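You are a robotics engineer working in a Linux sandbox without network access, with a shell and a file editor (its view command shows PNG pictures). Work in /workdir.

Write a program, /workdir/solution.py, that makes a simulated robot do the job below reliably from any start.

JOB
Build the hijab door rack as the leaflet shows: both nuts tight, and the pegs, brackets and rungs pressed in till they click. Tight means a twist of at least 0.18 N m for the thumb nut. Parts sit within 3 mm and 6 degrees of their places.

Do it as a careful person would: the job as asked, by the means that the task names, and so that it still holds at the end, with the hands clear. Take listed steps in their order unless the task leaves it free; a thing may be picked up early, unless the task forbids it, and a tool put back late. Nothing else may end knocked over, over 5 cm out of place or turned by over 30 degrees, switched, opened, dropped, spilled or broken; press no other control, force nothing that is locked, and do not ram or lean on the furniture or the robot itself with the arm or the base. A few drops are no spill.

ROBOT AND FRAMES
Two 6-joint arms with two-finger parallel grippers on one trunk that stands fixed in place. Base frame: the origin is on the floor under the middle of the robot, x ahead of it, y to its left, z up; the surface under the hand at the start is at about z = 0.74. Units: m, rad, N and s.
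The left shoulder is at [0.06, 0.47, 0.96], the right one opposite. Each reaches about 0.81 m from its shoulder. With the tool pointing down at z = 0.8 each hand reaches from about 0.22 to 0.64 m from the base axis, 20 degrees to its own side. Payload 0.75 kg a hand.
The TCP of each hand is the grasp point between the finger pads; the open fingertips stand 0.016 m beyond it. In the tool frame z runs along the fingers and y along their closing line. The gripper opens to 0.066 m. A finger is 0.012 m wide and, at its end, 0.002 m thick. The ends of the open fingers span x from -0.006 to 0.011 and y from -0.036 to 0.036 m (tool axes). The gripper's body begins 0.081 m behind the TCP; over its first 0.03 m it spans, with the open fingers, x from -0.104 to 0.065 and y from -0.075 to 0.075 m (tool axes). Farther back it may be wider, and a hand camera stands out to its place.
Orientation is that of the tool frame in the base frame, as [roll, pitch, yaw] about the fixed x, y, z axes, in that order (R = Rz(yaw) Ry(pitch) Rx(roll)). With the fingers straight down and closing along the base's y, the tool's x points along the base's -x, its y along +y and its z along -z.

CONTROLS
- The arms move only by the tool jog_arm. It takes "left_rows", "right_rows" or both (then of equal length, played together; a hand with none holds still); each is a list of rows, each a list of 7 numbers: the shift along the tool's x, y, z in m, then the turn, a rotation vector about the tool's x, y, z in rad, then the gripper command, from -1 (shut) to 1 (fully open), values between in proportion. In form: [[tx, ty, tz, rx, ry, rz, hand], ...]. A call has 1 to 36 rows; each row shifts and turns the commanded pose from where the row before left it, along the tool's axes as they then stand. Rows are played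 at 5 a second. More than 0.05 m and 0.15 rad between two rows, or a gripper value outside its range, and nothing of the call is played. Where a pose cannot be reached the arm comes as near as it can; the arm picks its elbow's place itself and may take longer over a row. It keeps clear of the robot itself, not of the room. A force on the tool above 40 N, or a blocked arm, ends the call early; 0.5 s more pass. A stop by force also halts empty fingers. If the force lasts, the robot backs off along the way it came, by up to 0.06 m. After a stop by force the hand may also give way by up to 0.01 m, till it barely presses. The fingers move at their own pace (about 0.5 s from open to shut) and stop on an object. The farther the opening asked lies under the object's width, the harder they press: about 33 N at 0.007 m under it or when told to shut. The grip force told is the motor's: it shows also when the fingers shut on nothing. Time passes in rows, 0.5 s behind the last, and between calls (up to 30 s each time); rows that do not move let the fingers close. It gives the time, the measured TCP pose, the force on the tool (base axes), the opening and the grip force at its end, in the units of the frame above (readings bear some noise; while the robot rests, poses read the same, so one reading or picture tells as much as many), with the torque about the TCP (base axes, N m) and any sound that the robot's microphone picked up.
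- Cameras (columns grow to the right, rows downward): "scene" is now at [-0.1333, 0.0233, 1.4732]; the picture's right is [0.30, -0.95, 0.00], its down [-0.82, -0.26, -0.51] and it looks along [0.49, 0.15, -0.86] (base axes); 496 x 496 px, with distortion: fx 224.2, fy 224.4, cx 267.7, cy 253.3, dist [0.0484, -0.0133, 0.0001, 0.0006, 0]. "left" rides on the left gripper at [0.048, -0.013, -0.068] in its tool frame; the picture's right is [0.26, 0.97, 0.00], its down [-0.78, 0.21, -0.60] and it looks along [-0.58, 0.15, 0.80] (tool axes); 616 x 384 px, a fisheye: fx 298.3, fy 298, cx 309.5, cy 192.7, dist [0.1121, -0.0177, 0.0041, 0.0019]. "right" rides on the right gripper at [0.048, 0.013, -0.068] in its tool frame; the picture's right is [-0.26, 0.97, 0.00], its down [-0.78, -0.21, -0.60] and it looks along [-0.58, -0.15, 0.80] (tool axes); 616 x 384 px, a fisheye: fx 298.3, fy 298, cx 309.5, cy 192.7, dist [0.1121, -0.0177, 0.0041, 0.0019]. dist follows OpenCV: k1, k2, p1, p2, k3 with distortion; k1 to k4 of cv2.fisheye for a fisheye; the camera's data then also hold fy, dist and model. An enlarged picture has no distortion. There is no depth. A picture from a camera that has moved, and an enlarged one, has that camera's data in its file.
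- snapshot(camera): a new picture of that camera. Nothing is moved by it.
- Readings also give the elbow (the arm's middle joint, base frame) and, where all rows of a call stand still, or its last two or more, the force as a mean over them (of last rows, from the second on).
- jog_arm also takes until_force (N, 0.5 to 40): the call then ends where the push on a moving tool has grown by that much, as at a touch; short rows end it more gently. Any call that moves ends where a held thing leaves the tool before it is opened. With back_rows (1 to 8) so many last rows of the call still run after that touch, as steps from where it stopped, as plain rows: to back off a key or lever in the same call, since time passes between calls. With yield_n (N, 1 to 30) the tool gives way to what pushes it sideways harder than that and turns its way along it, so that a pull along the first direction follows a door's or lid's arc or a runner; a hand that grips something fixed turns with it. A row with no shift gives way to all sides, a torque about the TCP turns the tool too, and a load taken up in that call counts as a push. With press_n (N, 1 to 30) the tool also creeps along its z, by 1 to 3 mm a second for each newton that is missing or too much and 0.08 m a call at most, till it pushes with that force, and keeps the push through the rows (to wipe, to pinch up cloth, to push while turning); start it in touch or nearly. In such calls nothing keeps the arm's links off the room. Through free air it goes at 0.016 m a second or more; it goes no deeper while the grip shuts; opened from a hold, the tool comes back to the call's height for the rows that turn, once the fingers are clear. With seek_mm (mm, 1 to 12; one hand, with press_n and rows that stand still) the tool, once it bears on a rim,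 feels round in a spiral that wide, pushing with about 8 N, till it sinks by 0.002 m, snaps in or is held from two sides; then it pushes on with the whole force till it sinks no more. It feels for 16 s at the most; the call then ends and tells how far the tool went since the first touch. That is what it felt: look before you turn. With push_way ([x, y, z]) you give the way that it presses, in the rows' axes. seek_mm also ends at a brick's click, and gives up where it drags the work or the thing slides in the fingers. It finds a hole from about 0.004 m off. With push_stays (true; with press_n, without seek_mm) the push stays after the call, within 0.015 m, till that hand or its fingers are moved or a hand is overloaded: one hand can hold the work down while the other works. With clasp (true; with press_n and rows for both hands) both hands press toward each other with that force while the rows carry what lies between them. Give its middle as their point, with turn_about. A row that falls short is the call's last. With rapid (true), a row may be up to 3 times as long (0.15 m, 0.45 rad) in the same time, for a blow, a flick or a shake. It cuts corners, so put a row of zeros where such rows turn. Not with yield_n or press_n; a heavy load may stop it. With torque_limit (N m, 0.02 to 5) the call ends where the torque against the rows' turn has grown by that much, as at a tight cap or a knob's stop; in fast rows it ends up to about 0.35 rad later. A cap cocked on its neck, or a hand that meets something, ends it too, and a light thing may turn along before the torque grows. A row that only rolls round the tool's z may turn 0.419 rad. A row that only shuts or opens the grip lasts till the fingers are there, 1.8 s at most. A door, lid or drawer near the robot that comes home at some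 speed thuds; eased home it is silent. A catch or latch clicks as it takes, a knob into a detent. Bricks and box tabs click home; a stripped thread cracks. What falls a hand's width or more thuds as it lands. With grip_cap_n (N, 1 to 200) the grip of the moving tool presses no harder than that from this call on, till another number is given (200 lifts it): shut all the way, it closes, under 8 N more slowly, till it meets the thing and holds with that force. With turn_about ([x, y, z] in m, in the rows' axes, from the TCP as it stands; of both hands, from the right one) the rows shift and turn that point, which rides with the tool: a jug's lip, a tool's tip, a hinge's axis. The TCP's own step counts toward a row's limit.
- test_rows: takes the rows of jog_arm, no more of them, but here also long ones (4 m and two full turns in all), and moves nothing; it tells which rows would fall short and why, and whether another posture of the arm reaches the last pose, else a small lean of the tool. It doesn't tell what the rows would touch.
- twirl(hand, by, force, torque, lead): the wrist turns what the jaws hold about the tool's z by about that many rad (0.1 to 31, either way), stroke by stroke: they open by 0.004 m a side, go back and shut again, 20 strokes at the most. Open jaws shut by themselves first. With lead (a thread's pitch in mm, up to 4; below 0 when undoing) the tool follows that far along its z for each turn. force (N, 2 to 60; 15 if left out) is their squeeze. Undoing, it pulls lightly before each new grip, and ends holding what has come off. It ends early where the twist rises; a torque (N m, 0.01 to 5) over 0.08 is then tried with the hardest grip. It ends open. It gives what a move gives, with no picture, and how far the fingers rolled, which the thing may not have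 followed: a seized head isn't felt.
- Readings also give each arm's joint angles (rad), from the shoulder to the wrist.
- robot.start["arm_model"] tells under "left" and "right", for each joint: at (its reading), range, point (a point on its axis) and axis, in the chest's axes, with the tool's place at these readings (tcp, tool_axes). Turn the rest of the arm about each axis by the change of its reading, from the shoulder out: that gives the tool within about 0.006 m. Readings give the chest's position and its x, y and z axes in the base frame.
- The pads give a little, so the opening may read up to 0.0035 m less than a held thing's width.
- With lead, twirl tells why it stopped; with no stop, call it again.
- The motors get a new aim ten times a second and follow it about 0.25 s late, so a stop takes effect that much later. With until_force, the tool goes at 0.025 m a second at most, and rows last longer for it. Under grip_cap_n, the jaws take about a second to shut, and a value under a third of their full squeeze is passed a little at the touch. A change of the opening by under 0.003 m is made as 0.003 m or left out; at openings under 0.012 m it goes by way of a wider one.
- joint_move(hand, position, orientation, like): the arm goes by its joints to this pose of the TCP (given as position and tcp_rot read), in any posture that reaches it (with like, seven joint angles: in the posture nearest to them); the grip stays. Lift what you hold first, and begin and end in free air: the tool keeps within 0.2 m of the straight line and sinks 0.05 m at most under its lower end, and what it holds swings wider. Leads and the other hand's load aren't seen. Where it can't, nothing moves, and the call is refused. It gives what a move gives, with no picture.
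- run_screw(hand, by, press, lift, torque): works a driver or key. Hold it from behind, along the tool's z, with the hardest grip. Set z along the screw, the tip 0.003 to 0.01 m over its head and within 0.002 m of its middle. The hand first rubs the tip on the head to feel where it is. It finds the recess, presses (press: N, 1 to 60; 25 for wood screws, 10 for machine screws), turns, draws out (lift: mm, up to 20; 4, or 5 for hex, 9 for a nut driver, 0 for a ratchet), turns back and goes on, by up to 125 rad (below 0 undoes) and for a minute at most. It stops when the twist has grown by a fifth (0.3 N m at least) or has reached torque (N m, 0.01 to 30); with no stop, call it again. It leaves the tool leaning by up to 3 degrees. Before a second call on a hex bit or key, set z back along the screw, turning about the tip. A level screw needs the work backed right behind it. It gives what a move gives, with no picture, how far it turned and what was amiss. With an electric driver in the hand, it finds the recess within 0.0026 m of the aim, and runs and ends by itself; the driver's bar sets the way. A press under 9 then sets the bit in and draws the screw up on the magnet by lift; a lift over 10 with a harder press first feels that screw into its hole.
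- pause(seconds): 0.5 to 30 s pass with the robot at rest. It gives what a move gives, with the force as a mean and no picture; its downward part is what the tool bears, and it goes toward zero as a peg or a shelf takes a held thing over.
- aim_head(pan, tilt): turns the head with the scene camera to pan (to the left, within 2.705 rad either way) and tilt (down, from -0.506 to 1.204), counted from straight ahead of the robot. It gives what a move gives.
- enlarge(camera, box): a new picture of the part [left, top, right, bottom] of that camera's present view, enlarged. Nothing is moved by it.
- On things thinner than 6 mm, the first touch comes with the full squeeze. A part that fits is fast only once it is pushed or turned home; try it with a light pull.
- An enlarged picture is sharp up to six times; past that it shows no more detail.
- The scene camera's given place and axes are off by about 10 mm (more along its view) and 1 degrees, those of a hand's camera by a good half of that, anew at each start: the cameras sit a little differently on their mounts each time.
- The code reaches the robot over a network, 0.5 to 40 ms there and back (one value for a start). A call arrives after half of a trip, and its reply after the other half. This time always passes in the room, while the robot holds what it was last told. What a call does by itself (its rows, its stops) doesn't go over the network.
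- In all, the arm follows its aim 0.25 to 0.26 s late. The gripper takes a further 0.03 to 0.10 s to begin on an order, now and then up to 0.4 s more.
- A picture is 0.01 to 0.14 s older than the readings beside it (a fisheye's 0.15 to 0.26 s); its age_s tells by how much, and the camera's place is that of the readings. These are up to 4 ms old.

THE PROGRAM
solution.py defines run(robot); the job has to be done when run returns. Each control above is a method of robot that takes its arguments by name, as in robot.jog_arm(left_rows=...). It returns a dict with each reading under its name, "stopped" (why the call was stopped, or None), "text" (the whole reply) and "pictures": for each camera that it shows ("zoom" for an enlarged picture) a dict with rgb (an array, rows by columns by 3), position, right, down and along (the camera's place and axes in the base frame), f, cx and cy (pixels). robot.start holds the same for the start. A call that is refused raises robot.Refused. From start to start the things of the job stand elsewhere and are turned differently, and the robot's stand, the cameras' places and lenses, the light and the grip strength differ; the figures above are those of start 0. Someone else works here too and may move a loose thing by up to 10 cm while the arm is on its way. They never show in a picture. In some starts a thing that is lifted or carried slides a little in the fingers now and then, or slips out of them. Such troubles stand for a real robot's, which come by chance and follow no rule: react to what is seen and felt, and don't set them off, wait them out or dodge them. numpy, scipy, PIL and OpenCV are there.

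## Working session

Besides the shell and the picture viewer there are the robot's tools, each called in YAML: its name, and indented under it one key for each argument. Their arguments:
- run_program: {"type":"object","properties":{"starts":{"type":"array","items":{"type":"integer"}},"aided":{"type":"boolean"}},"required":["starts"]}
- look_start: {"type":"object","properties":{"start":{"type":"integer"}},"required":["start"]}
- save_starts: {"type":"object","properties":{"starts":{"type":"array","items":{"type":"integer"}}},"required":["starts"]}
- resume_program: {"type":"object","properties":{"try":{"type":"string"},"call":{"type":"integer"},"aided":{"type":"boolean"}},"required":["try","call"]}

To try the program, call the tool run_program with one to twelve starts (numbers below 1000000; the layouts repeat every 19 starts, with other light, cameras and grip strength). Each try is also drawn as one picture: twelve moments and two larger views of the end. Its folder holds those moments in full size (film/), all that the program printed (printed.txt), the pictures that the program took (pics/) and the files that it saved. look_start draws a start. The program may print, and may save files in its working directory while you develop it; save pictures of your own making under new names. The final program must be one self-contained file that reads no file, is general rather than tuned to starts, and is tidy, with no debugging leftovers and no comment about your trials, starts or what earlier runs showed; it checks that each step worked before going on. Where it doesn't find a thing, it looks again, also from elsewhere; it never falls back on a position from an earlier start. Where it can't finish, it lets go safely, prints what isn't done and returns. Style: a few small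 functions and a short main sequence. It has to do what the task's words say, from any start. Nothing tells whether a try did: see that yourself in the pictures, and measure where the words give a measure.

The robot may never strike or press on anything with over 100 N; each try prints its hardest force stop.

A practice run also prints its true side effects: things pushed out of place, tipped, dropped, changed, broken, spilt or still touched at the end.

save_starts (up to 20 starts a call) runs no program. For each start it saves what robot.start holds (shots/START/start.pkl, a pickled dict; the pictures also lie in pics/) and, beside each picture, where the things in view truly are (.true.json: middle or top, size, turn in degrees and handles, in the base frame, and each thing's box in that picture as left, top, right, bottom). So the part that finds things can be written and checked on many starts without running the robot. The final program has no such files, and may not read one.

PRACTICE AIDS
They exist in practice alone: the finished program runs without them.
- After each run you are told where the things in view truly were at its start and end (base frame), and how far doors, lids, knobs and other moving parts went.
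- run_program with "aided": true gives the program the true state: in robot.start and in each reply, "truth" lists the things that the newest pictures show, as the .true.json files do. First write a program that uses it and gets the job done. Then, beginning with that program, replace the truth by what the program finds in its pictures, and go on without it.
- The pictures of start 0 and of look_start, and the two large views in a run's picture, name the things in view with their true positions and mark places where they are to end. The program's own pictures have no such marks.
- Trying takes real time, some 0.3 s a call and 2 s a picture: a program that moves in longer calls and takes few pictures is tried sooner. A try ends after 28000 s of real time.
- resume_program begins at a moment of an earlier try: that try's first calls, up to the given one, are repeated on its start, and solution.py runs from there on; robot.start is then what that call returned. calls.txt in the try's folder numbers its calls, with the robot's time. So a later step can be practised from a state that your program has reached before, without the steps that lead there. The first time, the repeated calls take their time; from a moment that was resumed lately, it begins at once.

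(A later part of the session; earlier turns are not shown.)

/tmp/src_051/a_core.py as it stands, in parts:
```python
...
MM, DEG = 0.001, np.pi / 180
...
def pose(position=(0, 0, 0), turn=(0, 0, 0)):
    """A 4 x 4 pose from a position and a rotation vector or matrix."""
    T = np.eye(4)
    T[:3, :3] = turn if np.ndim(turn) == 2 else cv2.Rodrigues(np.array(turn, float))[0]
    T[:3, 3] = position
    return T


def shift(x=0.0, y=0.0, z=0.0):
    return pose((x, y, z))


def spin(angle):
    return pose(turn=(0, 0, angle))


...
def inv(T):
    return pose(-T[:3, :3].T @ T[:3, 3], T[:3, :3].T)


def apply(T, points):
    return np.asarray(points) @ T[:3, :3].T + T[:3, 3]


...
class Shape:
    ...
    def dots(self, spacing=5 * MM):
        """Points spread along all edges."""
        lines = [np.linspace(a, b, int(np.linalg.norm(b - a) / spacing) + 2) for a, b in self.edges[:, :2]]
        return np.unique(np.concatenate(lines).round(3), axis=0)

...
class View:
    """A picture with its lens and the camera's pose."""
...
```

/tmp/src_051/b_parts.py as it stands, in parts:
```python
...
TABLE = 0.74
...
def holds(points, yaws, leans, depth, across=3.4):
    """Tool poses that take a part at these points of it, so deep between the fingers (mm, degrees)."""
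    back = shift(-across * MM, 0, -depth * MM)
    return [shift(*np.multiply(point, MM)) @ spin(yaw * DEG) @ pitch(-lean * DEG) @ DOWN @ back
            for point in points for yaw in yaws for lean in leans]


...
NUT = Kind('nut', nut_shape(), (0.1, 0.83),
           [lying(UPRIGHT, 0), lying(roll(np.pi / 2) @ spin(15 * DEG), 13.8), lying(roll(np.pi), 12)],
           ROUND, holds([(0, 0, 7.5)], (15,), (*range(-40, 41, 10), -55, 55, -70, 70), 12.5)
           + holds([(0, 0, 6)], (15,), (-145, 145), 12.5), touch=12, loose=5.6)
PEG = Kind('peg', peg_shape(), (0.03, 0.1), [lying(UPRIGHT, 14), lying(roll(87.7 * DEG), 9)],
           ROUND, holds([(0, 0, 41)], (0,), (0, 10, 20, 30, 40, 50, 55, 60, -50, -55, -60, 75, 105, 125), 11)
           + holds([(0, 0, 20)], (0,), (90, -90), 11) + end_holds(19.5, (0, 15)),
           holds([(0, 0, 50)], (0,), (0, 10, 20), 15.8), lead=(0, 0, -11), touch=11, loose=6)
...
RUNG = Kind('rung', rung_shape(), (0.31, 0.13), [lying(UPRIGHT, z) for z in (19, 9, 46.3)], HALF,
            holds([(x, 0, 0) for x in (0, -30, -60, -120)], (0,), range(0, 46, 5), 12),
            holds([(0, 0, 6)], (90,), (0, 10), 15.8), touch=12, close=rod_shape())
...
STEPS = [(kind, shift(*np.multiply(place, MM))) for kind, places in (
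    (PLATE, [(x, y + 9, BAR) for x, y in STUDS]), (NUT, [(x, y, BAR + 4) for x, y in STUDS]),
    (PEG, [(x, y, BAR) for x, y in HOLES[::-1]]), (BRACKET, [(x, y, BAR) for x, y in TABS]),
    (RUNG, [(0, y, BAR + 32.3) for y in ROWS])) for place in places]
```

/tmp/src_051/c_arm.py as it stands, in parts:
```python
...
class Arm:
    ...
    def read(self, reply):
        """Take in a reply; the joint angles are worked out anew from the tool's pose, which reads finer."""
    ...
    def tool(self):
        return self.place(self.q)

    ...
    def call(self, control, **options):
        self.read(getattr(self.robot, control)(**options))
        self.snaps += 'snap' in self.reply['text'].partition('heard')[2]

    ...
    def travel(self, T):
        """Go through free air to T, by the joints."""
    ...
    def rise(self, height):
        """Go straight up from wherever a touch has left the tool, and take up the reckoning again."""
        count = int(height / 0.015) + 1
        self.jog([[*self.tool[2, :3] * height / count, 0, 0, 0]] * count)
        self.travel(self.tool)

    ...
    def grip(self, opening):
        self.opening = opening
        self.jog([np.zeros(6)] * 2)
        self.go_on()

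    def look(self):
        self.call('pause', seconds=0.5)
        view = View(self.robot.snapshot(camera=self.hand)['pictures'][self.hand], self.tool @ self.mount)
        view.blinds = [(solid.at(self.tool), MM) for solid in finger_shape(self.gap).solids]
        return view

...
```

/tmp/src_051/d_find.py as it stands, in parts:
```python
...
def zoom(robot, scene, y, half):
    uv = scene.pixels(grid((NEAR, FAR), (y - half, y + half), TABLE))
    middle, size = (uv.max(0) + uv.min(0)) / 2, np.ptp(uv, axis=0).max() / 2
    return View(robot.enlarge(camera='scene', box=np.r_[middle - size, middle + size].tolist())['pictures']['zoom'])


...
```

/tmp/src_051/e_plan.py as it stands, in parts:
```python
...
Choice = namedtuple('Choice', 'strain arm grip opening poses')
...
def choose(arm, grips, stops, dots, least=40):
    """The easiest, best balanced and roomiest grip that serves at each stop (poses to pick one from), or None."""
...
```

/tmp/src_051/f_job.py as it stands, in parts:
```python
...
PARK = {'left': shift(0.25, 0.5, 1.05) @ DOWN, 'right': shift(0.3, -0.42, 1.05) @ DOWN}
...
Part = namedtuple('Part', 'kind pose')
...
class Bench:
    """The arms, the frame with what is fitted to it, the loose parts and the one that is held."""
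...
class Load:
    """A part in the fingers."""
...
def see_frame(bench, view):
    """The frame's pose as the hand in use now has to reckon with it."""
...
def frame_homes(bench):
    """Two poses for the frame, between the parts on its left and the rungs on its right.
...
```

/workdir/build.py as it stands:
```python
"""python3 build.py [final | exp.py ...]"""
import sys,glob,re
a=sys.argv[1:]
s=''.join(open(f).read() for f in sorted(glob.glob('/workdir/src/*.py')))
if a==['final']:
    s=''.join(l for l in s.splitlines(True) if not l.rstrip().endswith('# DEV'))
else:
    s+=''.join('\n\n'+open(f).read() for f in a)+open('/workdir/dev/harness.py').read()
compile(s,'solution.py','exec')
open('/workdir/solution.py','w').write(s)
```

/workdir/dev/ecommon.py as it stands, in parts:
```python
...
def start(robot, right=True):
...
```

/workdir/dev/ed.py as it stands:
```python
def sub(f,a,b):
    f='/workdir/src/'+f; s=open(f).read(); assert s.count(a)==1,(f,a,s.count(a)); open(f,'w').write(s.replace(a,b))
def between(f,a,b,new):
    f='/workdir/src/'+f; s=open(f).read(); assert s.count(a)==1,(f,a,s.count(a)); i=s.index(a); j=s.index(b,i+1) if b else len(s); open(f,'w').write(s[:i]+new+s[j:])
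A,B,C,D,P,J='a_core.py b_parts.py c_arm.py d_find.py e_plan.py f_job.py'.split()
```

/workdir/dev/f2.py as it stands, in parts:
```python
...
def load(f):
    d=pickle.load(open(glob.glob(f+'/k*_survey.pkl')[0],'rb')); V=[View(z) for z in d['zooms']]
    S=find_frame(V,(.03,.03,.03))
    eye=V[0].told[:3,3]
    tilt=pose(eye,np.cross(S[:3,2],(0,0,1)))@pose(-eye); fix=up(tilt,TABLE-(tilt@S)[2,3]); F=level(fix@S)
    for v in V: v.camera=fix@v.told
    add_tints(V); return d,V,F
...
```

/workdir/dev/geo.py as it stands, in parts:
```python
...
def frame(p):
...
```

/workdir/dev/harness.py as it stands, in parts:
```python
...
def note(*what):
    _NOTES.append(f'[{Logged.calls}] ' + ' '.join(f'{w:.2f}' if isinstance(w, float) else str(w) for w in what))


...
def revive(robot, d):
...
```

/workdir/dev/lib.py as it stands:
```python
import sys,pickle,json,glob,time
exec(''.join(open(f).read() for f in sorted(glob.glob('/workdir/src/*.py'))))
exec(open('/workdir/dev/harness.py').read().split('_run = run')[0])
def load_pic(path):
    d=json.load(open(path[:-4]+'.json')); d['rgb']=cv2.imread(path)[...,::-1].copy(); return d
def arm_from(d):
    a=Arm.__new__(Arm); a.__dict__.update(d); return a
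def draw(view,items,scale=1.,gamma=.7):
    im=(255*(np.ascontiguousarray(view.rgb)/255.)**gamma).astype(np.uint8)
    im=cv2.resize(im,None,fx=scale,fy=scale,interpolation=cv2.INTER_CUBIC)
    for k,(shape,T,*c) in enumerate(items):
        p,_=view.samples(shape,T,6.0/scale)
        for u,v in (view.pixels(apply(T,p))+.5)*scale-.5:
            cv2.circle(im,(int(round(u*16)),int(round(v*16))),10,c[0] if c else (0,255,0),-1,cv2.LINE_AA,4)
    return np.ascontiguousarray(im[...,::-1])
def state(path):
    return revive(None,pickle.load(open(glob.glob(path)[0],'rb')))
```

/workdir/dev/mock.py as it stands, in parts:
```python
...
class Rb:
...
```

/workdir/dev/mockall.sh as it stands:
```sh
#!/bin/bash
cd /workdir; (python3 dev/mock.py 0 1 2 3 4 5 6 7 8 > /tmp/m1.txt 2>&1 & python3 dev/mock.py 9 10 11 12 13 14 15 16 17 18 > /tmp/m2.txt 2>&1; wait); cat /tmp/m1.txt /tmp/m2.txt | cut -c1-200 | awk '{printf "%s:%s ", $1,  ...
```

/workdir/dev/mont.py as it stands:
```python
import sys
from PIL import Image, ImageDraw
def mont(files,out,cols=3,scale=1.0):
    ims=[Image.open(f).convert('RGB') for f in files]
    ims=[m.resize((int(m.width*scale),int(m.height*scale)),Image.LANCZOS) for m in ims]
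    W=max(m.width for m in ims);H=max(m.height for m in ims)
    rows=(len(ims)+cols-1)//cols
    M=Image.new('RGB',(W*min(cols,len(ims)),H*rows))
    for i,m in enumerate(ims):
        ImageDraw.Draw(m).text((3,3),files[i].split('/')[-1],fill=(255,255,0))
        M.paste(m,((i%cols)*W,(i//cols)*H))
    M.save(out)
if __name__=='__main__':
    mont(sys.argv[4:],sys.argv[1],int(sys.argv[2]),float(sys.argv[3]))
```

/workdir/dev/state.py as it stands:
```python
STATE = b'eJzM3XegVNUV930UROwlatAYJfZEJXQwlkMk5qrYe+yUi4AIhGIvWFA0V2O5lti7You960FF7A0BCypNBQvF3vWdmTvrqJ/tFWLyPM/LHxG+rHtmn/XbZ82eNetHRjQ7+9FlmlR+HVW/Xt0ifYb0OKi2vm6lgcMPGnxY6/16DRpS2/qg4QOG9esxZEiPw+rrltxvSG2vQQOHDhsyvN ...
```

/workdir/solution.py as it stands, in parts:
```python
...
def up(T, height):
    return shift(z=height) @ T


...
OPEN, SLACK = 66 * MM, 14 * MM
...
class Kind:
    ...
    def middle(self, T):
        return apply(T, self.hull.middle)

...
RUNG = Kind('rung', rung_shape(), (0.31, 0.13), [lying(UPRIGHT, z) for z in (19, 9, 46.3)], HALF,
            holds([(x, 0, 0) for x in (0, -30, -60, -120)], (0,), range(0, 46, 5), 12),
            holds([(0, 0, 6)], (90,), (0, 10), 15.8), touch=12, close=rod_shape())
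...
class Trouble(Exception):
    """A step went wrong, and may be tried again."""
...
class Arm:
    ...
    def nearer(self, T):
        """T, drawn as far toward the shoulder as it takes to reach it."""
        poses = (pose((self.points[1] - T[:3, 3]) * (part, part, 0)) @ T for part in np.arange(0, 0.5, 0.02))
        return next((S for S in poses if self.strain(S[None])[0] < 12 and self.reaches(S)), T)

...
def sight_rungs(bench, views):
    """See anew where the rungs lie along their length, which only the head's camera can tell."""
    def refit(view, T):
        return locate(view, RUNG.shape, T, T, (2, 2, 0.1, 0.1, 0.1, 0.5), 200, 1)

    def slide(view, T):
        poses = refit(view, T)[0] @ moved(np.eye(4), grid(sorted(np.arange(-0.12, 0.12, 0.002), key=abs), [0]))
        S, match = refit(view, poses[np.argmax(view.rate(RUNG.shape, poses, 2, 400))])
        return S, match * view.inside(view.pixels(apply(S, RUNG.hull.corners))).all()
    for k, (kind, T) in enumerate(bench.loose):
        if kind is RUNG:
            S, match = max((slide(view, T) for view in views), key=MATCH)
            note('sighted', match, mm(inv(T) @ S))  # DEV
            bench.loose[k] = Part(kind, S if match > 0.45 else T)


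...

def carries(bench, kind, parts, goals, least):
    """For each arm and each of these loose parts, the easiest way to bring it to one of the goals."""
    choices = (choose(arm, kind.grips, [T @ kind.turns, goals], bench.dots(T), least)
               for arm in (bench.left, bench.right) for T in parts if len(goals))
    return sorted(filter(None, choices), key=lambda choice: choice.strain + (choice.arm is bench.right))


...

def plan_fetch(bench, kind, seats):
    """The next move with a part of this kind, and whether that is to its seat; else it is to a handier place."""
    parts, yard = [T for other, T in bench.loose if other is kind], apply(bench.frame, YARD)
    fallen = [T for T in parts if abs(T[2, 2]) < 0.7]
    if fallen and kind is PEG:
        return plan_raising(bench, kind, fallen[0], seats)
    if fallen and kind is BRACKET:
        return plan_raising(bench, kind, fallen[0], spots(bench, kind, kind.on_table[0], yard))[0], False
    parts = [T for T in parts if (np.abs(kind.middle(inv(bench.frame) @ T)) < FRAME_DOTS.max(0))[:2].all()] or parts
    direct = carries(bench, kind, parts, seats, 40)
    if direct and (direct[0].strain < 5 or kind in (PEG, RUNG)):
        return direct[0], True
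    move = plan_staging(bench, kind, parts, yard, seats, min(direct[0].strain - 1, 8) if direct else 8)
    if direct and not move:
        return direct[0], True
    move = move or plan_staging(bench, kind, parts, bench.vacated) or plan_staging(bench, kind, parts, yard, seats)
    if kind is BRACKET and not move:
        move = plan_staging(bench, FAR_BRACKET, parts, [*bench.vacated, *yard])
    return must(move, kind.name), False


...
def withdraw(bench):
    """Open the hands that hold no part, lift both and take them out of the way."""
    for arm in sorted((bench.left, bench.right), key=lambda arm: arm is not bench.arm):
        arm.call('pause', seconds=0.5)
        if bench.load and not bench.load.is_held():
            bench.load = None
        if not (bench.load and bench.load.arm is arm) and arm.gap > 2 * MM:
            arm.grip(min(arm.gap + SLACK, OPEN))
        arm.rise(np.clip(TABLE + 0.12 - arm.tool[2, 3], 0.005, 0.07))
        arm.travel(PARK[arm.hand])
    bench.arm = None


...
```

```bash
cd /workdir && cat > /tmp/rg.py <<'EOF'
src=open('/workdir/dev/mock.py').read()
head,tail=src.split("for s in map(int,sys.argv[1:]):",1)
exec(head)
for s in range(19):
    r=Rb(); r.start=pickle.load(open(f'/workdir/shots/{s}/start.pkl','rb')); th={}
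    for f in glob.glob(f'/workdir/shots/{s}/pics/*.true.json'):
        for t in json.load(open(f))['things']: th[(t['name'],tuple(t['centre']))]=t
    g=lambda n,dz=0:[shift(*t['centre'][:2],t['foot_top_z'][0]+dz)@spin(t['yaw']*DEG) for t in th.values() if t['name']==n]
    B=Bench(r); B.frame=g('rack frame')[0]; B.edge=.215 if s==15 else .25; B.clutter=np.array([[.39,-.27,.76]])
    P=sorted(g('scarf peg',.011),key=lambda T:T[0,3]); P.append(pose((P[3]-P[2])[:3,3])@P[3])
    R=sorted(g('rung',.009),key=lambda T:-T[1,3])
    B.loose=[Part(PEG,T) for T in P]+[Part(RUNG,T) for T in R]+[Part(NUT,shift(x,y,TABLE)) for x,y in((.3,.55),(.36,.52))]
    B.frame=frame_homes(B)[1]; out=[]
    for n in (15,16,17):
        B.fitted=[Part(*x) for x in STEPS[:n]]; B.loose=[Part(RUNG,T) for T in R[n-15:]]; T=R[n-15]
        seats=B.frame@STEPS[n][1]@RUNG.turns; o=''
        for arm,xs in ((B.left,(0,60)),(B.right,(0,60)),(B.right,(120,120))):
            gr=[x for x in RUNG.grips if xs[0]-10<=abs(apply(x[0],[.0034,0,.012])[0])/MM<=xs[1]+10]
            c=choose(arm,gr,[T@RUNG.turns,seats],B.dots(T),40)
            o+=f' {arm.hand[0]}'+(f'{c.strain:4.1f}/{abs(apply(c.grip,[.0034,0,.012])[0])/MM:3.0f}/{np.arccos(-c.grip[2,2])/DEG:2.0f}' if c else '    -      ')
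        out.append(o)
    print(f'{s:2d}',R[2][:2,3].round(2),B.frame[:2,3].round(2),' |'.join(out))
EOF
python3 /tmp/rg.py
```

```text
 0 [ 0.46 -0.1 ] [0.39 0.2 ]  l 2.9/ 60/10 r    -       r10.3/120/30 | l 7.1/ 60/25 r 7.8/ 60/35 r 7.2/120/20 | l    -       r 5.2/ 60/25 r 5.9/120/15
 1 [ 0.46 -0.09] [0.39 0.22]  l 2.2/ 30/15 r    -       r11.8/120/35 | l 4.9/ 60/20 r10.0/ 60/35 r 8.2/120/25 | l    -       r 6.3/ 60/30 r 6.4/120/15
 2 [ 0.46 -0.08] [0.39 0.23]  l 1.7/ 30/10 r    -       r12.9/120/35 | l 4.2/ 60/15 r    -       r 8.9/120/25 | l    -       r 7.1/ 60/35 r 6.8/120/20
 3 [ 0.51 -0.09] [0.39 0.22]  l 4.1/ 60/20 r    -       r12.0/120/30 | l 8.6/ 60/30 r 9.6/ 60/35 r 8.0/120/25 | l    -       r 6.1/ 60/30 r 6.2/120/15
 4 [ 0.57 -0.08] [0.39 0.23]  l 5.8/ 60/25 r    -       r12.9/120/40 | l    -       r    -       r 9.0/120/25 | l    -       r 7.2/ 60/35 r 6.7/120/20
 5 [ 0.46 -0.09] [0.39 0.21]  l 2.5/ 30/15 r    -       r11.2/120/35 | l 5.9/ 60/25 r 8.8/ 60/35 r 7.8/120/25 | l    -       r 5.7/ 60/30 r 6.0/120/15
 6 [ 0.44 -0.1 ] [0.39 0.21]  l 2.4/ 30/15 r    -       r11.1/120/35 | l 6.5/ 60/20 r 8.7/ 60/35 r 7.8/120/25 | l    -       r 5.6/ 60/30 r 6.0/120/15
 7 [ 0.44 -0.1 ] [0.39 0.21]  l 2.2/ 30/10 r    -       r10.7/120/30 | l 5.2/ 60/20 r 8.2/ 60/35 r 7.5/120/20 | l    -       r 5.4/ 60/30 r 6.0/120/15
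 8 [ 0.44 -0.08] [0.39 0.23]  l 1.6/ 30/10 r    -       r27.5/120/35 | l 3.4/ 60/15 r    -       r 9.3/120/30 | l 8.2/ 60/25 r 7.5/ 60/35 r 7.1/120/20
 9 [ 0.48 -0.1 ] [0.39 0.21]  l 3.1/ 60/10 r    -       r10.7/120/30 | l 7.0/ 60/25 r 8.2/ 60/35 r 7.5/120/20 | l    -       r 5.4/ 60/30 r 5.9/120/15
10 [ 0.45 -0.1 ] [0.39 0.2 ]  l 2.5/ 30/15 r    -       r10.2/120/30 | l 6.1/ 60/25 r 7.7/ 60/35 r 7.2/120/20 | l    -       r 5.0/ 60/25 r 5.8/120/10
11 [ 0.47 -0.09] [0.39 0.22]  l 2.4/ 30/15 r    -       r11.8/120/35 | l 5.4/ 60/20 r10.0/ 60/35 r 8.2/120/25 | l    -       r 6.4/ 60/30 r 6.4/120/15
12 [ 0.5  -0.09] [0.39 0.22]  l 3.7/ 60/15 r    -       r11.3/120/35 | l 8.4/ 60/30 r 9.2/ 60/35 r 7.9/120/25 | l    -       r 5.9/ 60/30 r 6.1/120/15
13 [ 0.46 -0.09] [0.39 0.21]  l 2.5/ 30/15 r    -       r11.2/120/35 | l 5.9/ 60/25 r 8.8/ 60/35 r 7.8/120/25 | l    -       r 5.7/ 60/30 r 6.0/120/15
14 [ 0.46 -0.09] [0.39 0.21]  l 2.5/ 30/15 r    -       r11.1/120/35 | l 5.9/ 60/25 r 8.8/ 60/35 r 7.8/120/25 | l    -       r 5.7/ 60/30 r 6.0/120/15
15 [ 0.46 -0.13] [0.36 0.17]  l 4.9/ 60/20 r 7.4/ 60/35 r 7.0/120/20 | l    -       r 4.4/ 60/25 r 5.4/120/10 | l    -       r 3.0/ 60/15 r 4.8/120/ 5
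16 [ 0.46 -0.1 ] [0.39 0.21]  l 2.5/ 30/15 r    -       r11.4/120/35 | l 5.5/ 60/20 r 9.2/ 60/35 r 8.0/120/25 | l    -       r 5.9/ 60/30 r 6.1/120/15
17 [ 0.49 -0.07] [0.39 0.23]  l 2.3/ 30/15 r    -       r12.4/120/35 | l 5.1/ 60/20 r    -       r 8.5/120/25 | l    -       r 6.8/ 60/35 r 6.7/120/20
18 [ 0.45 -0.1 ] [0.39 0.22]  l 2.6/ 30/15 r    -       r11.9/120/35 | l 7.3/ 60/25 r10.2/ 60/35 r 8.2/120/25 | l    -       r 6.4/ 60/30 r 6.4/120/15
```

```bash
cd /workdir && sed -n 80,140p dev/harness.py; ls dev; cat dev/res*.py 2>/dev/null | head -40; sed -n '/FETCH rung right/,$p' runs/052_start116/notes.txt | cut -c1-140 | head -30
```

```text
            extra = [l for l in reply['text'].split('\n') if l.strip() and not l.startswith(known)]
            if name not in ('snapshot', 'enlarge') and (extra or reply['stopped']):
                note('  >>', name, reply['stopped'], extra)
            return reply
        return call

    def __getstate__(self):
        return {}

    def __setstate__(self, s):
        pass


_run = run


def run(robot):
    robot = Logged(robot)
    try:
        _run(robot)
    except BaseException:
        note(_tb.format_exc())
        print(_tb.format_exc()[-90:])
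    finally:
        open('notes.txt', 'w').write('\n'.join(_NOTES) + '\n')
        _pickle.dump(robot.log, open('log.pkl', 'wb'))
base0.py
c1.py
c2.py
c3.py
c4.py
cmdq.py
core.py
d1.py
d2.py
dbg92.py
dbgf.py
e1.py
e10.py
e11.py
e12.py
e13.py
e14.py
e2.py
e3.py
e4.py
e40.py
e41.py
e42.py
e43.py
e5.py
e6.py
e7.py
e8.py
e9.py
ecommon.py
ed.py
f1.py
f2.py
f3.py
f4.py
fall.py
far.py
farmap.py
g1.pkl
g1.py
g2.py
g3.pkl
g3.py
g4.pkl
g4.py
g5.pkl
g5.py
g6.pkl
g6.py
g7.py
geo.py
handles.py
harness.py
inject.py
k1.py
k2.py
k3.py
lib.py
logw.py
mix.py
mkstate.py
mock.py
mock2.py
mockall.sh
mont.py
plot.py
press.py
r1.py
resume.py
state.py
sum.sh
t1.py
t_mount.py
t_rung.py
tw.py
tw2.py
util.py
def run(robot):
    bench = revive(robot, _pickle.loads(_zlib.decompress(_b64.b64decode(STATE))))
    for number in range(bench.number, len(STEPS)):
        persist(bench, install, number)
    bench.use(None)
[1230] FETCH rung right 7.59 [ 0.45 -0.06  0.76] [0.3  0.25 0.79] 20.00
[1233]   locate 0.72 263 [ 0.02 -0.56 -0.45  0.   -0.07  0.12]
[1238]   land 1.68 [0.46 1.27 0.32]
[1240] gripped 10.70 12.00 [ 0.34 -1.2  -0.54 -0.02  0.3   0.77]
[1244]   locate 0.85 34 [ 0.87  0.56  2.15  0.   -1.31  0.83]
[1244] held rung 0.72 [ 0.78  0.58  2.16  0.   -1.31  0.83]
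[1244]   locate 0.83 226 [-0.17  0.54 -0.87  0.11 -0.27 -0.1 ]
[1248]   land 3.34 [-0.15 -0.69  1.66]
[1250]   feel 5.76 [-2.98 -0.39 -3.96]
[1251] TRY rung 0 -2.44
[1253]   locate 0.78 36 [-0.15  0.08 -0.46 -0.05 -0.24 -0.33]
[1253] held rung 0.70 [-0.17  0.08 -0.45 -0.05 -0.24 -0.33]
[1253]   locate 0.81 288 [ 0.74 -0.32 -0.79  0.23 -0.11  0.05]
[1253]   in? [ 0.04 -0.12 -2.02]
[1260]   locate 0.85 515 [-0.65  0.19  0.03 -0.05 -0.02 -0.01]
[1260]   locate 0.94 357 [-0.   -0.54 -0.98  0.18  0.11  0.09]
[1260] lies rung 0.94 [-0.   -0.54 -0.98  0.18  0.11  0.09]
[1265]   land 1.01 [ 0.49 -0.35  0.99]
[1267]   press 8 [-0.3, 1.1, 12.5] [ 0.26 -0.13  0.12] 791.73
[1268]   press 13 [-1.8, 1.8, 15.1] [ 0.48 -0.17  0.02] 791.71
[1269]   press 18 [0.1, 0.2, 18.8] [ 0.19 -0.07  0.1 ] 791.61
[1270]   press 23 [0.3, 0.4, 21.5] [ 0.46 -0.02  0.01] 791.60
[1271]   >> jog_arm None ['heard: snap']
[1271]   press 28 [-1.3, 1.5, 24.0] [0.46 0.08 0.1 ] 791.50
[1276]   locate 0.85 517 [ 0.45  0.04  0.06 -0.07 -0.07  0.03]
[1276]   locate 0.95 357 [-0.   -0.3  -0.83  0.12  0.02  0.08]
[1276] lies rung 0.95 [-0.   -0.3  -0.83  0.12  0.02  0.08]
[1276] DONE 17 rung 1574.10
```

```bash
cd /workdir && cat dev/mkstate.py; ls runs/052_start116/*state17*; cat > dev/h1.py <<'EOF'
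def run(robot):
    bench = revive(robot, _pickle.loads(_zlib.decompress(_b64.b64decode(STATE))))
    arm = bench.right
    print(robot.start['text'][:900])
    arm.call('pause', seconds=0.5)
    arm.opening = 0
    arm.plan = arm.lead = arm.asked = arm.q
    bench.frame = shift(0.393, 0.224, TABLE) @ spin(-np.pi / 2)
    def shots(tag):
        scene = View(robot.snapshot(camera='scene')['pictures']['scene'])
        z = zoom(robot, scene, 0.18, 0.3)
        cv2.imwrite(f'x_{tag}_zoom.png', z.rgb[..., ::-1])
        view = arm.look()
        cv2.imwrite(f'x_{tag}_hand.png', view.rgb[..., ::-1])
        print(tag, arm.tool[:3, 3], arm.gap, arm.reply['contact_force'], arm.reply['grip_force'])
        return view
    view = shots('0')
    grip = holds([(-120, 0, 0)], (0,), (20,), 12)[0]
    load = Load(Choice(0, arm, grip, 0.026, []), RUNG, arm.tool @ inv(grip))
    for f in (load.see, lambda v: see_frame(bench, v)):
        try:
            bench.arm = arm
            f(view)
        except Trouble as e:
            print('trouble', e)
    arm.rise(np.clip(TABLE + 0.12 - arm.tool[2, 3], 0.005, 0.07))
    shots('1')
    arm.travel(PARK['right'])
    print(arm.reply['text'][-300:])
    shots('2')
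    print('\n'.join(_NOTES))
EOF
```

```text
import sys,zlib,base64
open('/workdir/dev/state.py','w').write('STATE = %r\n'%base64.b64encode(zlib.compress(open(sys.argv[1],'rb').read())))
runs/052_start116/k1223_state17.pkl
```

```bash
cd /workdir && python3 dev/mkstate.py runs/052_start116/k1223_state17.pkl && python3 build.py dev/state.py dev/h1.py
```

```text
(no output)
```

resume_program:
  try: "051_start116"
  call: 1359

```text
start 116: the program ran to its end; ended at 1669 s after 16 calls; force stops 0; side effects: rack rung2 is still touched; picture: runs/053_start116/film.png
truly, at the start (base frame, m): rack frame middle [0.441, 0.232, 0.755], turned -87.0 degrees; hanging plate middle [0.539, 0.539, 0.755], turned -90.0 degrees; hanging plate middle [0.637, 0.539, 0.755], turned -90.0 degrees; rung bracket middle [0.331, -0.17, 0.761], turned -114.0 degrees; rung bracket middle [0.39, -0.148, 0.761], turned -64.0 degrees; rung bracket middle [0.313, -0.125, 0.761], turned -103.0 degrees; rung bracket middle [0.464, -0.152, 0.761], turned -77.0 degrees; rung bracket middle [0.552, -0.158, 0.761], turned -63.0 degrees; rung bracket middle [0.62, -0.131, 0.761], turned -51.0 degrees; rung middle [0.453, 0.018, 0.759], turned 1.0 degrees; rung middle [0.454, -0.03, 0.759], turned 1.0 degrees; rung middle [0.455, -0.078, 0.759], turned 1.0 degrees; scarf peg middle [0.323, 0.461, 0.773], turned 90.0 degrees; scarf peg middle [0.377, 0.461, 0.773], turned 90.0 degrees; scarf peg middle [0.431, 0.46, 0.773], turned 90.0 degrees; scarf peg middle [0.485, 0.46, 0.773], turned 90.0 degrees
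truly, at the end (base frame, m): rack frame middle [0.393, 0.238, 0.755], turned -90.0 degrees; hanging plate middle [0.52, 0.389, 0.756], turned -90.0 degrees; hanging plate middle [0.521, 0.088, 0.756], turned -90.0 degrees; rung bracket middle [0.364, 0.088, 0.775], turned -90.0 degrees; rung bracket middle [0.299, 0.087, 0.775], turned -88.0 degrees; rung bracket middle [0.427, 0.388, 0.775], turned -90.0 degrees; rung bracket middle [0.429, 0.088, 0.775], turned -89.0 degrees; rung bracket middle [0.297, 0.387, 0.775], turned 90.0 degrees; rung bracket middle [0.362, 0.388, 0.775], turned 90.0 degrees; rung middle [0.428, 0.238, 0.786], turned -90.0 degrees; rung middle [0.363, 0.238, 0.786], turned -90.0 degrees; rung middle [0.397, -0.437, 0.987], turned -1.0 degrees; scarf peg middle [0.497, 0.339, 0.774], turned 61.0 degrees; scarf peg middle [0.498, 0.289, 0.773], turned 61.0 degrees; scarf peg middle [0.498, 0.239, 0.773], turned 61.0 degrees; scarf peg middle [0.499, 0.189, 0.773], turned 61.0 degrees
time_s: 1659.5
left_position: [0.2541, 0.4836, 1.0478]
left_tcp_rot: [-3.108, 0.033, -3.063]
left_contact_force: [-0.9, -0.3, 0.2]
left_ft_torque: [0.02, -0.02, 0.02]
left_finger_gap: 0.0556
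left_grip_force: 0.0
left_joint angles: [-0.103, -0.571, 0.0, 2.133, 0.033, 1.548, -0.028]
left_elbow: [-0.051, 0.458, 1.2448]
right_position: [0.3023, 0.1169, 0.79]
right_tcp_rot: [-3.115, 0.452, -1.529]
right_contact_force: [-0.1, -1.8, 2.4]
right_ft_torque: [-0.12, -0.01, 0.1]
right_finger_gap: 0.0107
right_grip_force: 32.6
right_joint angles: [1.122, 0.948, 0.0, 1.025, 0.265, 0.773, -0.637]
right_elbow: [0.181, -0.2191, 1.0869]
right joints allow a turn about the tool's z of: [3.665, -2.443]
chest position: [-0.0001, -0.0, 0.9599]
chest axes: [[1.0, 0.0, 0.0], [0.0, 1.0, 0.0], [0.0, 0.0, 1.0]]
head pan, tilt: [0.202, 0.75]
0 [0.3  0.14 0.79] 0.0107 [0.1, -1.8, 2.4] 33.0
1 [0.3  0.13 0.84] 0.0107 [-0.7, 0.3, -1.1] 33.0
05]
right_finger_gap: 0.0107
right_grip_force: 32.8
right_joint angles: [0.148, -0.391, 0.0, 1.993, -0.007, 1.555, 0.126]
right_elbow: [0.0011, -0.479, 1.2602]
chest position: [-0.0001, -0.0, 0.9599]
chest axes: [[1.0, -0.0001, 0.0], [0.0001, 1.0, 0.0], [0.0, 0.0, 1.0]]
head pan, tilt: [0.202, 0.75]
2 [ 0.3  -0.42  1.05] 0.0107 [3.8, 0.3, 0.7] 33.3
[1228]   locate 0.59 30 [-0.52 -0.83 -1.45 -0.42  1.4  -5.17]
[1228]   locate 0.65 31 [-0.76 -0.55 -2.06 -0.2  -1.86 -6.74]
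[1228]   locate 0.62 31 [-0.27 -1.16 -0.72 -1.74  0.14 -5.28]
[1228] held rung 0.51 [-0.9  -0.63 -2.04 -0.2  -1.86 -6.74]
[1228]   locate 0.66 198 [ 2.18  5.06  0.    0.02 -0.01  0.83]
```

```bash
cd /workdir/runs/053_start116 && python3 ../../dev/mont.py /tmp/a.png 3 0.9 x_0_zoom.png x_1_zoom.png x_2_zoom.png x_0_hand.png x_1_hand.png x_2_hand.png
```

```text
(no output)
```

View /tmp/a.png

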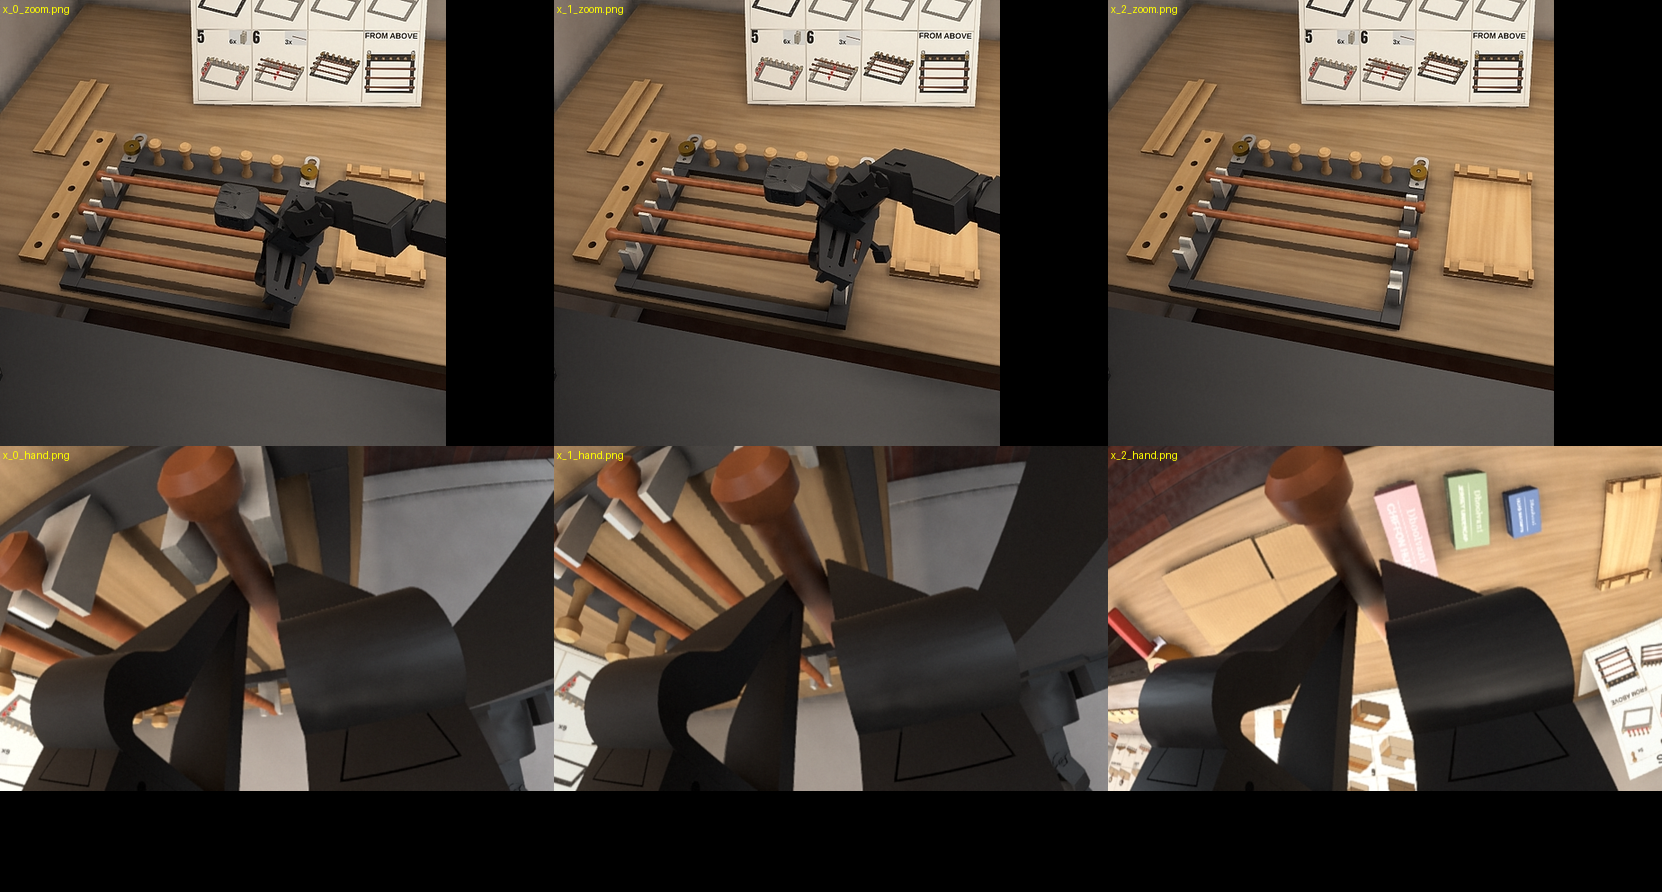

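```bash
cd /workdir && python3 build.py && sed -e 's/((B.left,(0,60)),(B.right,(0,60)),(B.right,(120,120)))/((B.right,(0,60)),(B.right,(75,75)),(B.right,(90,90)),(B.right,(120,120)))/' -e 's/for s in range(19):/RUNG.grips+=[(g,.026) for g in holds([(x,0,0) for x in (-75,-90)],(0,),range(0,46,5),12)]\nfor s in (2,3,4,8,12,17):/' -e 's/xs\[0\]-10/xs[0]-4/; s/xs\[1\]+10/xs[1]+4/' /tmp/rg.py > /tmp/rg2.py && python3 /tmp/rg2.py; python3 - <<'EOF'
import glob,re,numpy as np
rej=0;n=0;rows=[]
for d in sorted(glob.glob('/workdir/runs/04[268]_*')+glob.glob('/workdir/runs/05[02]_*')):
    try: L=open(d+'/notes.txt').read().split('\n')
    except: continue
    for i,l in enumerate(L):
        if 'TRY rung' in l:
            n+=1; h=float(l.split()[-1])
            nxt=[x for x in L[i+1:i+9] if 'in?' in x]
            v=[float(x) for x in re.findall(r'-?[\d.]+',nxt[0].split('in?')[1])] if nxt else None
            if not v or v[2]>=10 or np.hypot(*v[:2])>4.5 or h>8: print(d[-12:],l,v)
            rows.append(h)
print(n,np.percentile(rows,[0,5,50,95,100]))
Y=[]
for d in sorted(glob.glob('/workdir/runs/04[268]_*')+glob.glob('/workdir/runs/05[02]_*')):
    try: L=open(d+'/notes.txt').read().split('\n')
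    except: continue
    first=False
    for i,l in enumerate(L):
        if 'FETCH rung' in l: first=True
        if 'held rung' in l and first:
            first=False; v=[float(x) for x in re.findall(r'-?[\d.]+',l.split('rung')[1])]; Y.append([v[0],float(L[i-1].split()[3]),v[5],v[6]])
Y=np.array(Y); print(len(Y)); print(np.percentile(Y,[0,5,25,50,95,100],axis=0).round(2))
EOF
```

```text
 2 [ 0.46 -0.08] [0.39 0.23]  r    -       r    -       r14.5/ 90/45 r12.9/120/35 | r    -       r 9.8/ 75/40 r 9.1/ 90/35 r 8.9/120/25 | r 7.1/ 60/35 r 6.6/ 75/30 r 6.4/ 90/25 r 6.8/120/20
 3 [ 0.51 -0.09] [0.39 0.22]  r    -       r27.7/ 75/45 r26.6/ 90/40 r12.0/120/30 | r 9.6/ 60/35 r 8.4/ 75/35 r 8.0/ 90/30 r 8.0/120/25 | r 6.1/ 60/30 r 5.8/ 75/25 r 5.7/ 90/25 r 6.2/120/15
 4 [ 0.57 -0.08] [0.39 0.23]  r    -       r    -       r28.6/ 90/45 r12.9/120/40 | r    -       r 9.8/ 75/40 r 9.1/ 90/35 r 9.0/120/25 | r 7.2/ 60/35 r 6.6/ 75/30 r 6.5/ 90/25 r 6.7/120/20
 8 [ 0.44 -0.08] [0.39 0.23]  r    -       r    -       r15.9/ 90/45 r27.5/120/35 | r    -       r10.2/ 75/40 r 9.5/ 90/35 r 9.3/120/30 | r 7.5/ 60/35 r 7.0/ 75/30 r 6.9/ 90/25 r 7.1/120/20
12 [ 0.5  -0.09] [0.39 0.22]  r    -       r13.4/ 75/45 r12.3/ 90/40 r11.3/120/35 | r 9.2/ 60/35 r 8.2/ 75/35 r 7.8/ 90/30 r 7.9/120/25 | r 5.9/ 60/30 r 5.6/ 75/25 r 5.6/ 90/25 r 6.1/120/15
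17 [ 0.49 -0.07] [0.39 0.23]  r    -       r    -       r    -       r12.4/120/35 | r    -       r 9.3/ 75/35 r 8.7/ 90/35 r 8.5/120/25 | r 6.8/ 60/35 r 6.3/ 75/30 r 6.1/ 90/25 r 6.7/120/20
/042_start59 [1247] TRY rung 0 1.25 [0.01, 8.3, 10.78]
/042_start59 [1263] TRY rung 1 1.02 [-2.32, -5.45, -2.25]
/046_start80 [1410] TRY rung 0 2.31 [-0.34, 4.87, 5.48]
/046_start82 [1287] TRY rung 0 3.16 [-1.33, 8.33, -3.93]
/048_start95 [1259] TRY rung 0 3.97 [-0.11, 9.42, 2.1]
144 [-3.05   -2.102   0.57    3.7545  6.    ]
140
[[ 5.600e-01  3.000e+01 -4.590e+00 -1.230e+00]
 [ 6.500e-01  5.660e+01 -1.530e+00 -9.000e-01]
 [ 7.500e-01  1.190e+02 -8.800e-01 -2.900e-01]
 [ 7.900e-01  1.675e+02 -2.300e-01 -2.000e-02]
 [ 9.200e-01  2.711e+02  1.580e+00  7.900e-01]
 [ 9.700e-01  3.030e+02  2.730e+00  2.460e+00]]
```

```bash
cd /workdir && for x in 046_start80:1385:1432 046_start82:1262:1310 048_start95:1238:1280; do IFS=: read d a b <<< "$x"; echo "== $d"; awk -F'[][]' -v a=$a -v b=$b '$2>=a && $2<=b' runs/$d/notes.txt | grep -E "FETCH|held|TRY|in\?|land|TROUBLE|feel|locate 0... [0-9][0-9] " | cut -c1-110; ls runs/$d | grep held | awk -v a=$a -v b=$b '{n=substr($0,2,4)+0; if (n>=a && n<=b) printf "%s ", $0}'; echo; done
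```

```text
== 046_start80
[1390]   locate 0.97 49 [-0.16 -0.29 -0.46  0.02 -0.35 -0.22]
[1390] held rung 0.97 [-0.18 -0.29 -0.46  0.02 -0.35 -0.22]
[1393]   land 1.84 [0.63 1.59 6.16]
[1395]   land 2.71 [0.4  3.38 8.29]
[1397]   land 3.48 [1.18 3.39 7.52]
[1401]   land 2.12 [-0.14  0.84  2.88]
[1403]   feel 12.55 [-2.25 -1.35  5.88]
[1404]   feel 5.88 [-2.16 -1.47  1.47]
[1405]   feel 1.47 [-1.26 -1.88  1.7 ]
[1407]   feel 1.79 [-0.44 -1.44  1.82]
[1409]   feel 1.66 [-0.11 -0.78  1.76]
[1410] TRY rung 0 2.31
[1412]   locate 0.67 48 [ 0.73 -0.35  2.12 -0.24 -2.98 -2.76]
[1412] held rung 0.67 [ 0.53 -0.37  2.16 -0.24 -2.98 -2.76]
[1412]   in? [-0.34  4.87  5.48]
[1416]   locate 0.84 51 [-0.16  0.05 -0.65  0.12 -0.46  1.77]
[1416] held rung 0.84 [-0.2   0.06 -0.64  0.12 -0.46  1.77]
[1419]   land 3.82 [0.34 1.67 4.18]
[1421]   land 3.65 [1.33 2.24 7.35]
[1425]   land 2.56 [-0.28 -0.12  2.44]
[1427]   feel 12.49 [-1.67 -1.36  6.53]
[1428]   feel 6.53 [-2.59 -0.69 -0.02]
[1429] TRY rung 1 1.58
[1431]   locate 0.72 56 [ 0.08 -0.31  0.52 -0.01 -4.06 -1.07]
[1431] held rung 0.72 [-0.2  -0.32  0.57 -0.01 -4.06 -1.07]
[1431]   in? [-0.96  1.42  9.01]
v1390_held.jpg v1412_held.jpg v1416_held.jpg v1431_held.jpg 
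== 046_start82
[1265]   land 3.71 [ 0.06 -0.11  1.29]
[1272] held rung 0.71 [ 1.75 -0.57  4.43  0.18  0.82  0.12]
[1277]   land 1.24 [-0.22 -0.7   0.76]
[1279]   feel 10.53 [-1.06 -1.15  7.57]
[1280]   feel 7.57 [-1.44 -0.95  5.5 ]
[1281]   feel 5.50 [-1.58 -1.04  4.43]
[1282]   feel 4.43 [-1.48 -0.94  4.43]
[1284]   feel 4.28 [-0.39 -0.58  4.28]
[1286]   feel 2.61 [-0.88  0.94  3.16]
[1287] TRY rung 0 3.16
[1289] held rung 0.79 [ 0.87  0.65  1.41 -0.96  6.89 -5.1 ]
[1289]   in? [-1.33  8.33 -3.93]
[1293] held rung 0.75 [ 0.07  0.04 -0.31 -0.07  2.6  -0.5 ]
[1298]   land 1.35 [-0.21  0.39  0.65]
[1300]   feel 10.89 [-1.25 -0.04  8.1 ]
[1301]   feel 8.10 [-1.36 -0.15  5.99]
[1302]   feel 5.99 [-2.03 -0.5   3.79]
[1303]   feel 3.79 [-1.88 -0.05  2.18]
[1304]   feel 2.18 [-2.23 -0.16  1.13]
[1305]   feel 1.13 [-2.25 -0.15 -0.37]
[1306] TRY rung 1 0.08
[1308] held rung 0.82 [ 0.5   0.09  0.86 -0.19 -1.35 -0.48]
[1308]   in? [-1.56  2.19  0.83]
v1272_held.jpg v1289_held.jpg v1293_held.jpg v1308_held.jpg 
== 048_start95
[1241] held rung 0.67 [-0.32  0.81  0.43  0.17 -4.48  2.46]
[1245]   land 3.66 [0.86 0.5  1.34]
[1249]   land 3.93 [-0.32 -0.07  1.07]
[1251]   feel 15.65 [-0.77  2.6  14.62]
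[1252]   feel 14.62 [-0.9   2.79 14.43]
[1254]   feel 11.65 [-0.92  3.03 11.36]
[1256]   feel 6.26 [-1.21  1.89  4.28]
[1257]   feel 4.28 [-0.82  2.1   3.47]
[1258]   feel 3.47 [-0.6   2.23  3.6 ]
[1259] TRY rung 0 3.97
[1261] held rung 0.87 [ 1.   -0.94  0.84 -0.26  0.71 -3.67]
[1261]   in? [-0.11  9.42  2.1 ]
[1265] held rung 0.81 [-0.01  0.   -0.01 -0.01 -0.13 -0.07]
[1269]   land 2.34 [-1.41  0.57  2.66]
[1273]   land 2.52 [0.58 0.5  2.48]
[1275]   feel 10.72 [-0.68 -1.55  5.38]
[1276]   feel 5.38 [-1.17 -1.06  1.74]
[1277]   feel 1.74 [-0.69  0.5  -0.12]
[1278] TRY rung 1 0.15
[1280] held rung 0.79 [-0.38 -0.29 -1.13  0.    1.27 -0.06]
[1280]   in? [ 1.19  2.21 -0.19]
v1241_held.jpg v1261_held.jpg v1265_held.jpg v1280_held.jpg 
```

```bash
cd /workdir && cp /tmp/m1.txt /tmp/m1_old.txt && cp /tmp/m2.txt /tmp/m2_old.txt && python3 - <<'EOF'
exec(open('/workdir/dev/ed.py').read())
sub(B, "for x in (0, -30, -60, -120)]", "for x in (0, -30, -60, -90, -120)]")
sub(J, '''def carries(bench, kind, parts, goals, least):
    """For each arm and each of these loose parts, the easiest way to bring it to one of the goals."""
    choices = (choose(arm, kind.grips, [T @ kind.turns, goals], bench.dots(T), least)
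''', '''def carries(bench, kind, parts, goals, least, span=np.inf):
    """For each arm and loose part, the easiest way to bring it to one of the goals, held within span of its middle."""
    grips = [(grip, opening) for grip, opening in kind.grips if abs(grip[0, 3]) < span]
    choices = (choose(arm, grips, [T @ kind.turns, goals], bench.dots(T), least)
''')
sub(J, '''def plan_fetch(bench, kind, seats):
''', '''def plan_rung(bench, parts, seats):
    """A move of a rung to its seat. Held near its end it sags and is hard to see, so that is the last resort."""
    for span, least in ((0.075, 9.5), (0.105, 14), (np.inf, 40)):
        for move in carries(bench, RUNG, parts, seats, least, span):
            return move
    raise Trouble('the hand cannot get at the rung')


def plan_fetch(bench, kind, seats):
''')
sub(J, '''    direct = carries(bench, kind, parts, seats, 40)
    if direct and (direct[0].strain < 5 or kind in (PEG, RUNG)):
''', '''    if kind is RUNG:
        return plan_rung(bench, parts, seats), True
    direct = carries(bench, kind, parts, seats, 40)
    if direct and (direct[0].strain < 5 or kind is PEG):
''')
sub(J, '''    """Open the hands that hold no part, lift both and take them out of the way."""
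''', '''    """Open the hands that hold no part, lift both and take them out of the way; a rung goes high before it swings."""
''')
sub(J, '''        if not (bench.load and bench.load.arm is arm) and arm.gap > 2 * MM:
            arm.grip(min(arm.gap + SLACK, OPEN))
        arm.rise(np.clip(TABLE + 0.12 - arm.tool[2, 3], 0.005, 0.07))
''', '''        held = bench.load.kind if bench.load and bench.load.arm is arm else None
        if not held and arm.gap > 2 * MM:
            arm.grip(min(arm.gap + SLACK, OPEN))
        arm.rise(np.clip(TABLE + 0.12 - arm.tool[2, 3], 0.005, 0.07))
        if held is RUNG:
            with suppress(Trouble):
                arm.travel(arm.nearer(up(arm.tool, max(TABLE + 0.22 - arm.tool[2, 3], 0))))
''')
EOF
python3 build.py final && awk 'length>120 {print NR": "$0}' solution.py; python3 build.py && bash dev/mockall.sh; cat /tmp/m1.txt /tmp/m2.txt | awk '{printf "%s: %s %s %s\n",$1,$(NF-2),$(NF-1),$NF}' | paste - - -; diff <(cat /tmp/m1_old.txt /tmp/m2_old.txt | awk '{$2="";NF-=3;print}') <(cat /tmp/m1.txt /tmp/m2.txt | awk '{$2="";NF-=3;print}') && echo same-otherwise; cat dev/inject.py | head -50
```

```text
0:ok 1:ok 2:ok 3:ok 4:ok 5:ok 6:ok 7:ok 8:ok 9:ok 10:ok 11:ok 12:ok 13:ok 14:ok 15:ok 16:ok 17:ok 18:ok 
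0: ruL3/10 ruL7/25 ruR5/25	1: ruL2/15 ruL5/20 ruR6/30	2: ruL2/10 ruL4/15 ruR7/35
3: ruL4/20 ruL9/30 ruR6/30	4: ruL6/25 ruR8/35 ruR7/35	5: ruL3/15 ruL6/25 ruR6/30
6: ruL2/15 ruL6/20 ruR6/30	7: ruL2/10 ruL5/20 ruR5/30	8: ruL2/10 ruL3/15 ruR7/35
9: ruL3/10 ruL7/25 ruR5/30	10: ruL2/15 ruL6/25 ruR5/25	11: ruL2/15 ruL5/20 ruR6/30
12: ruL4/15 ruL8/30 ruR6/30	13: ruL3/15 ruL6/25 ruR6/30	14: ruL3/15 ruL6/25 ruR6/30
15: ruL5/20 ruR4/25 ruR3/15	16: ruL2/15 ruL6/20 ruR6/30	17: ruL2/15 ruL5/20 ruR7/35
18: ruL3/15 ruL7/25 ruR6/30		
same-otherwise
_present, DROPS = present, {}
def present(bench):
    if not DROPS:
        rng = np.random.default_rng(int(abs(bench.robot.start['left_position'][0] * 1e4)) + SEED)
        DROPS.update({int(rng.integers(4, 9)): rng.uniform(.5, 1.1), int(rng.integers(9, 15)): rng.uniform(.3, 1.1), 99: 0})
        DROPS[int(rng.choice([0, 1, 15, 16, 17]))] = rng.uniform(.3, 1.05)
    n = len(bench.fitted)
    if n in DROPS:
        part = DROPS.pop(n)
        load = bench.load; arm = load.arm
        goal = up(bench.frame @ load.seat @ inv(load.hold), 0.05)
        T = pose(arm.goal[:3, 3] * (1 - part) + goal[:3, 3] * part, goal[:3, :3] if part > .5 else arm.goal[:3, :3])
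        T[2, 3] = max(arm.goal[2, 3], goal[2, 3])
        with suppress(Trouble):
            glide(bench, arm, T)
        note('INJECT', n, load.kind.name, part, load.pose[:3, 3] / MM)
        arm.grip(load.opening)
        arm.grip(0)
    return _present(bench)
SEED = 0
```

```bash
cd /workdir && cat > dev/inject2.py <<'EOF'
import sys as _sys
_see, FAILS = Load.see, {}
def see(self, view):
    _see(self, view)
    frame = _sys._getframe(1)
    if self.kind is RUNG and frame.f_code.co_name == 'insert':
        bench = frame.f_locals['bench']
        if not FAILS:
            odd = int(abs(bench.robot.start['left_position'][0] * 1e4)) % 2
            FAILS.update({15: 0, 16: 1 + odd, 17: 2 - odd})
        n = len(bench.fitted)
        if FAILS[n]:
            FAILS[n] -= 1
            note('INJECT', n, bench.frame[:2, 3] / MM)
            raise Trouble('injected')
Load.see = see
EOF
python3 build.py dev/inject2.py
```

```text
(no output)
```

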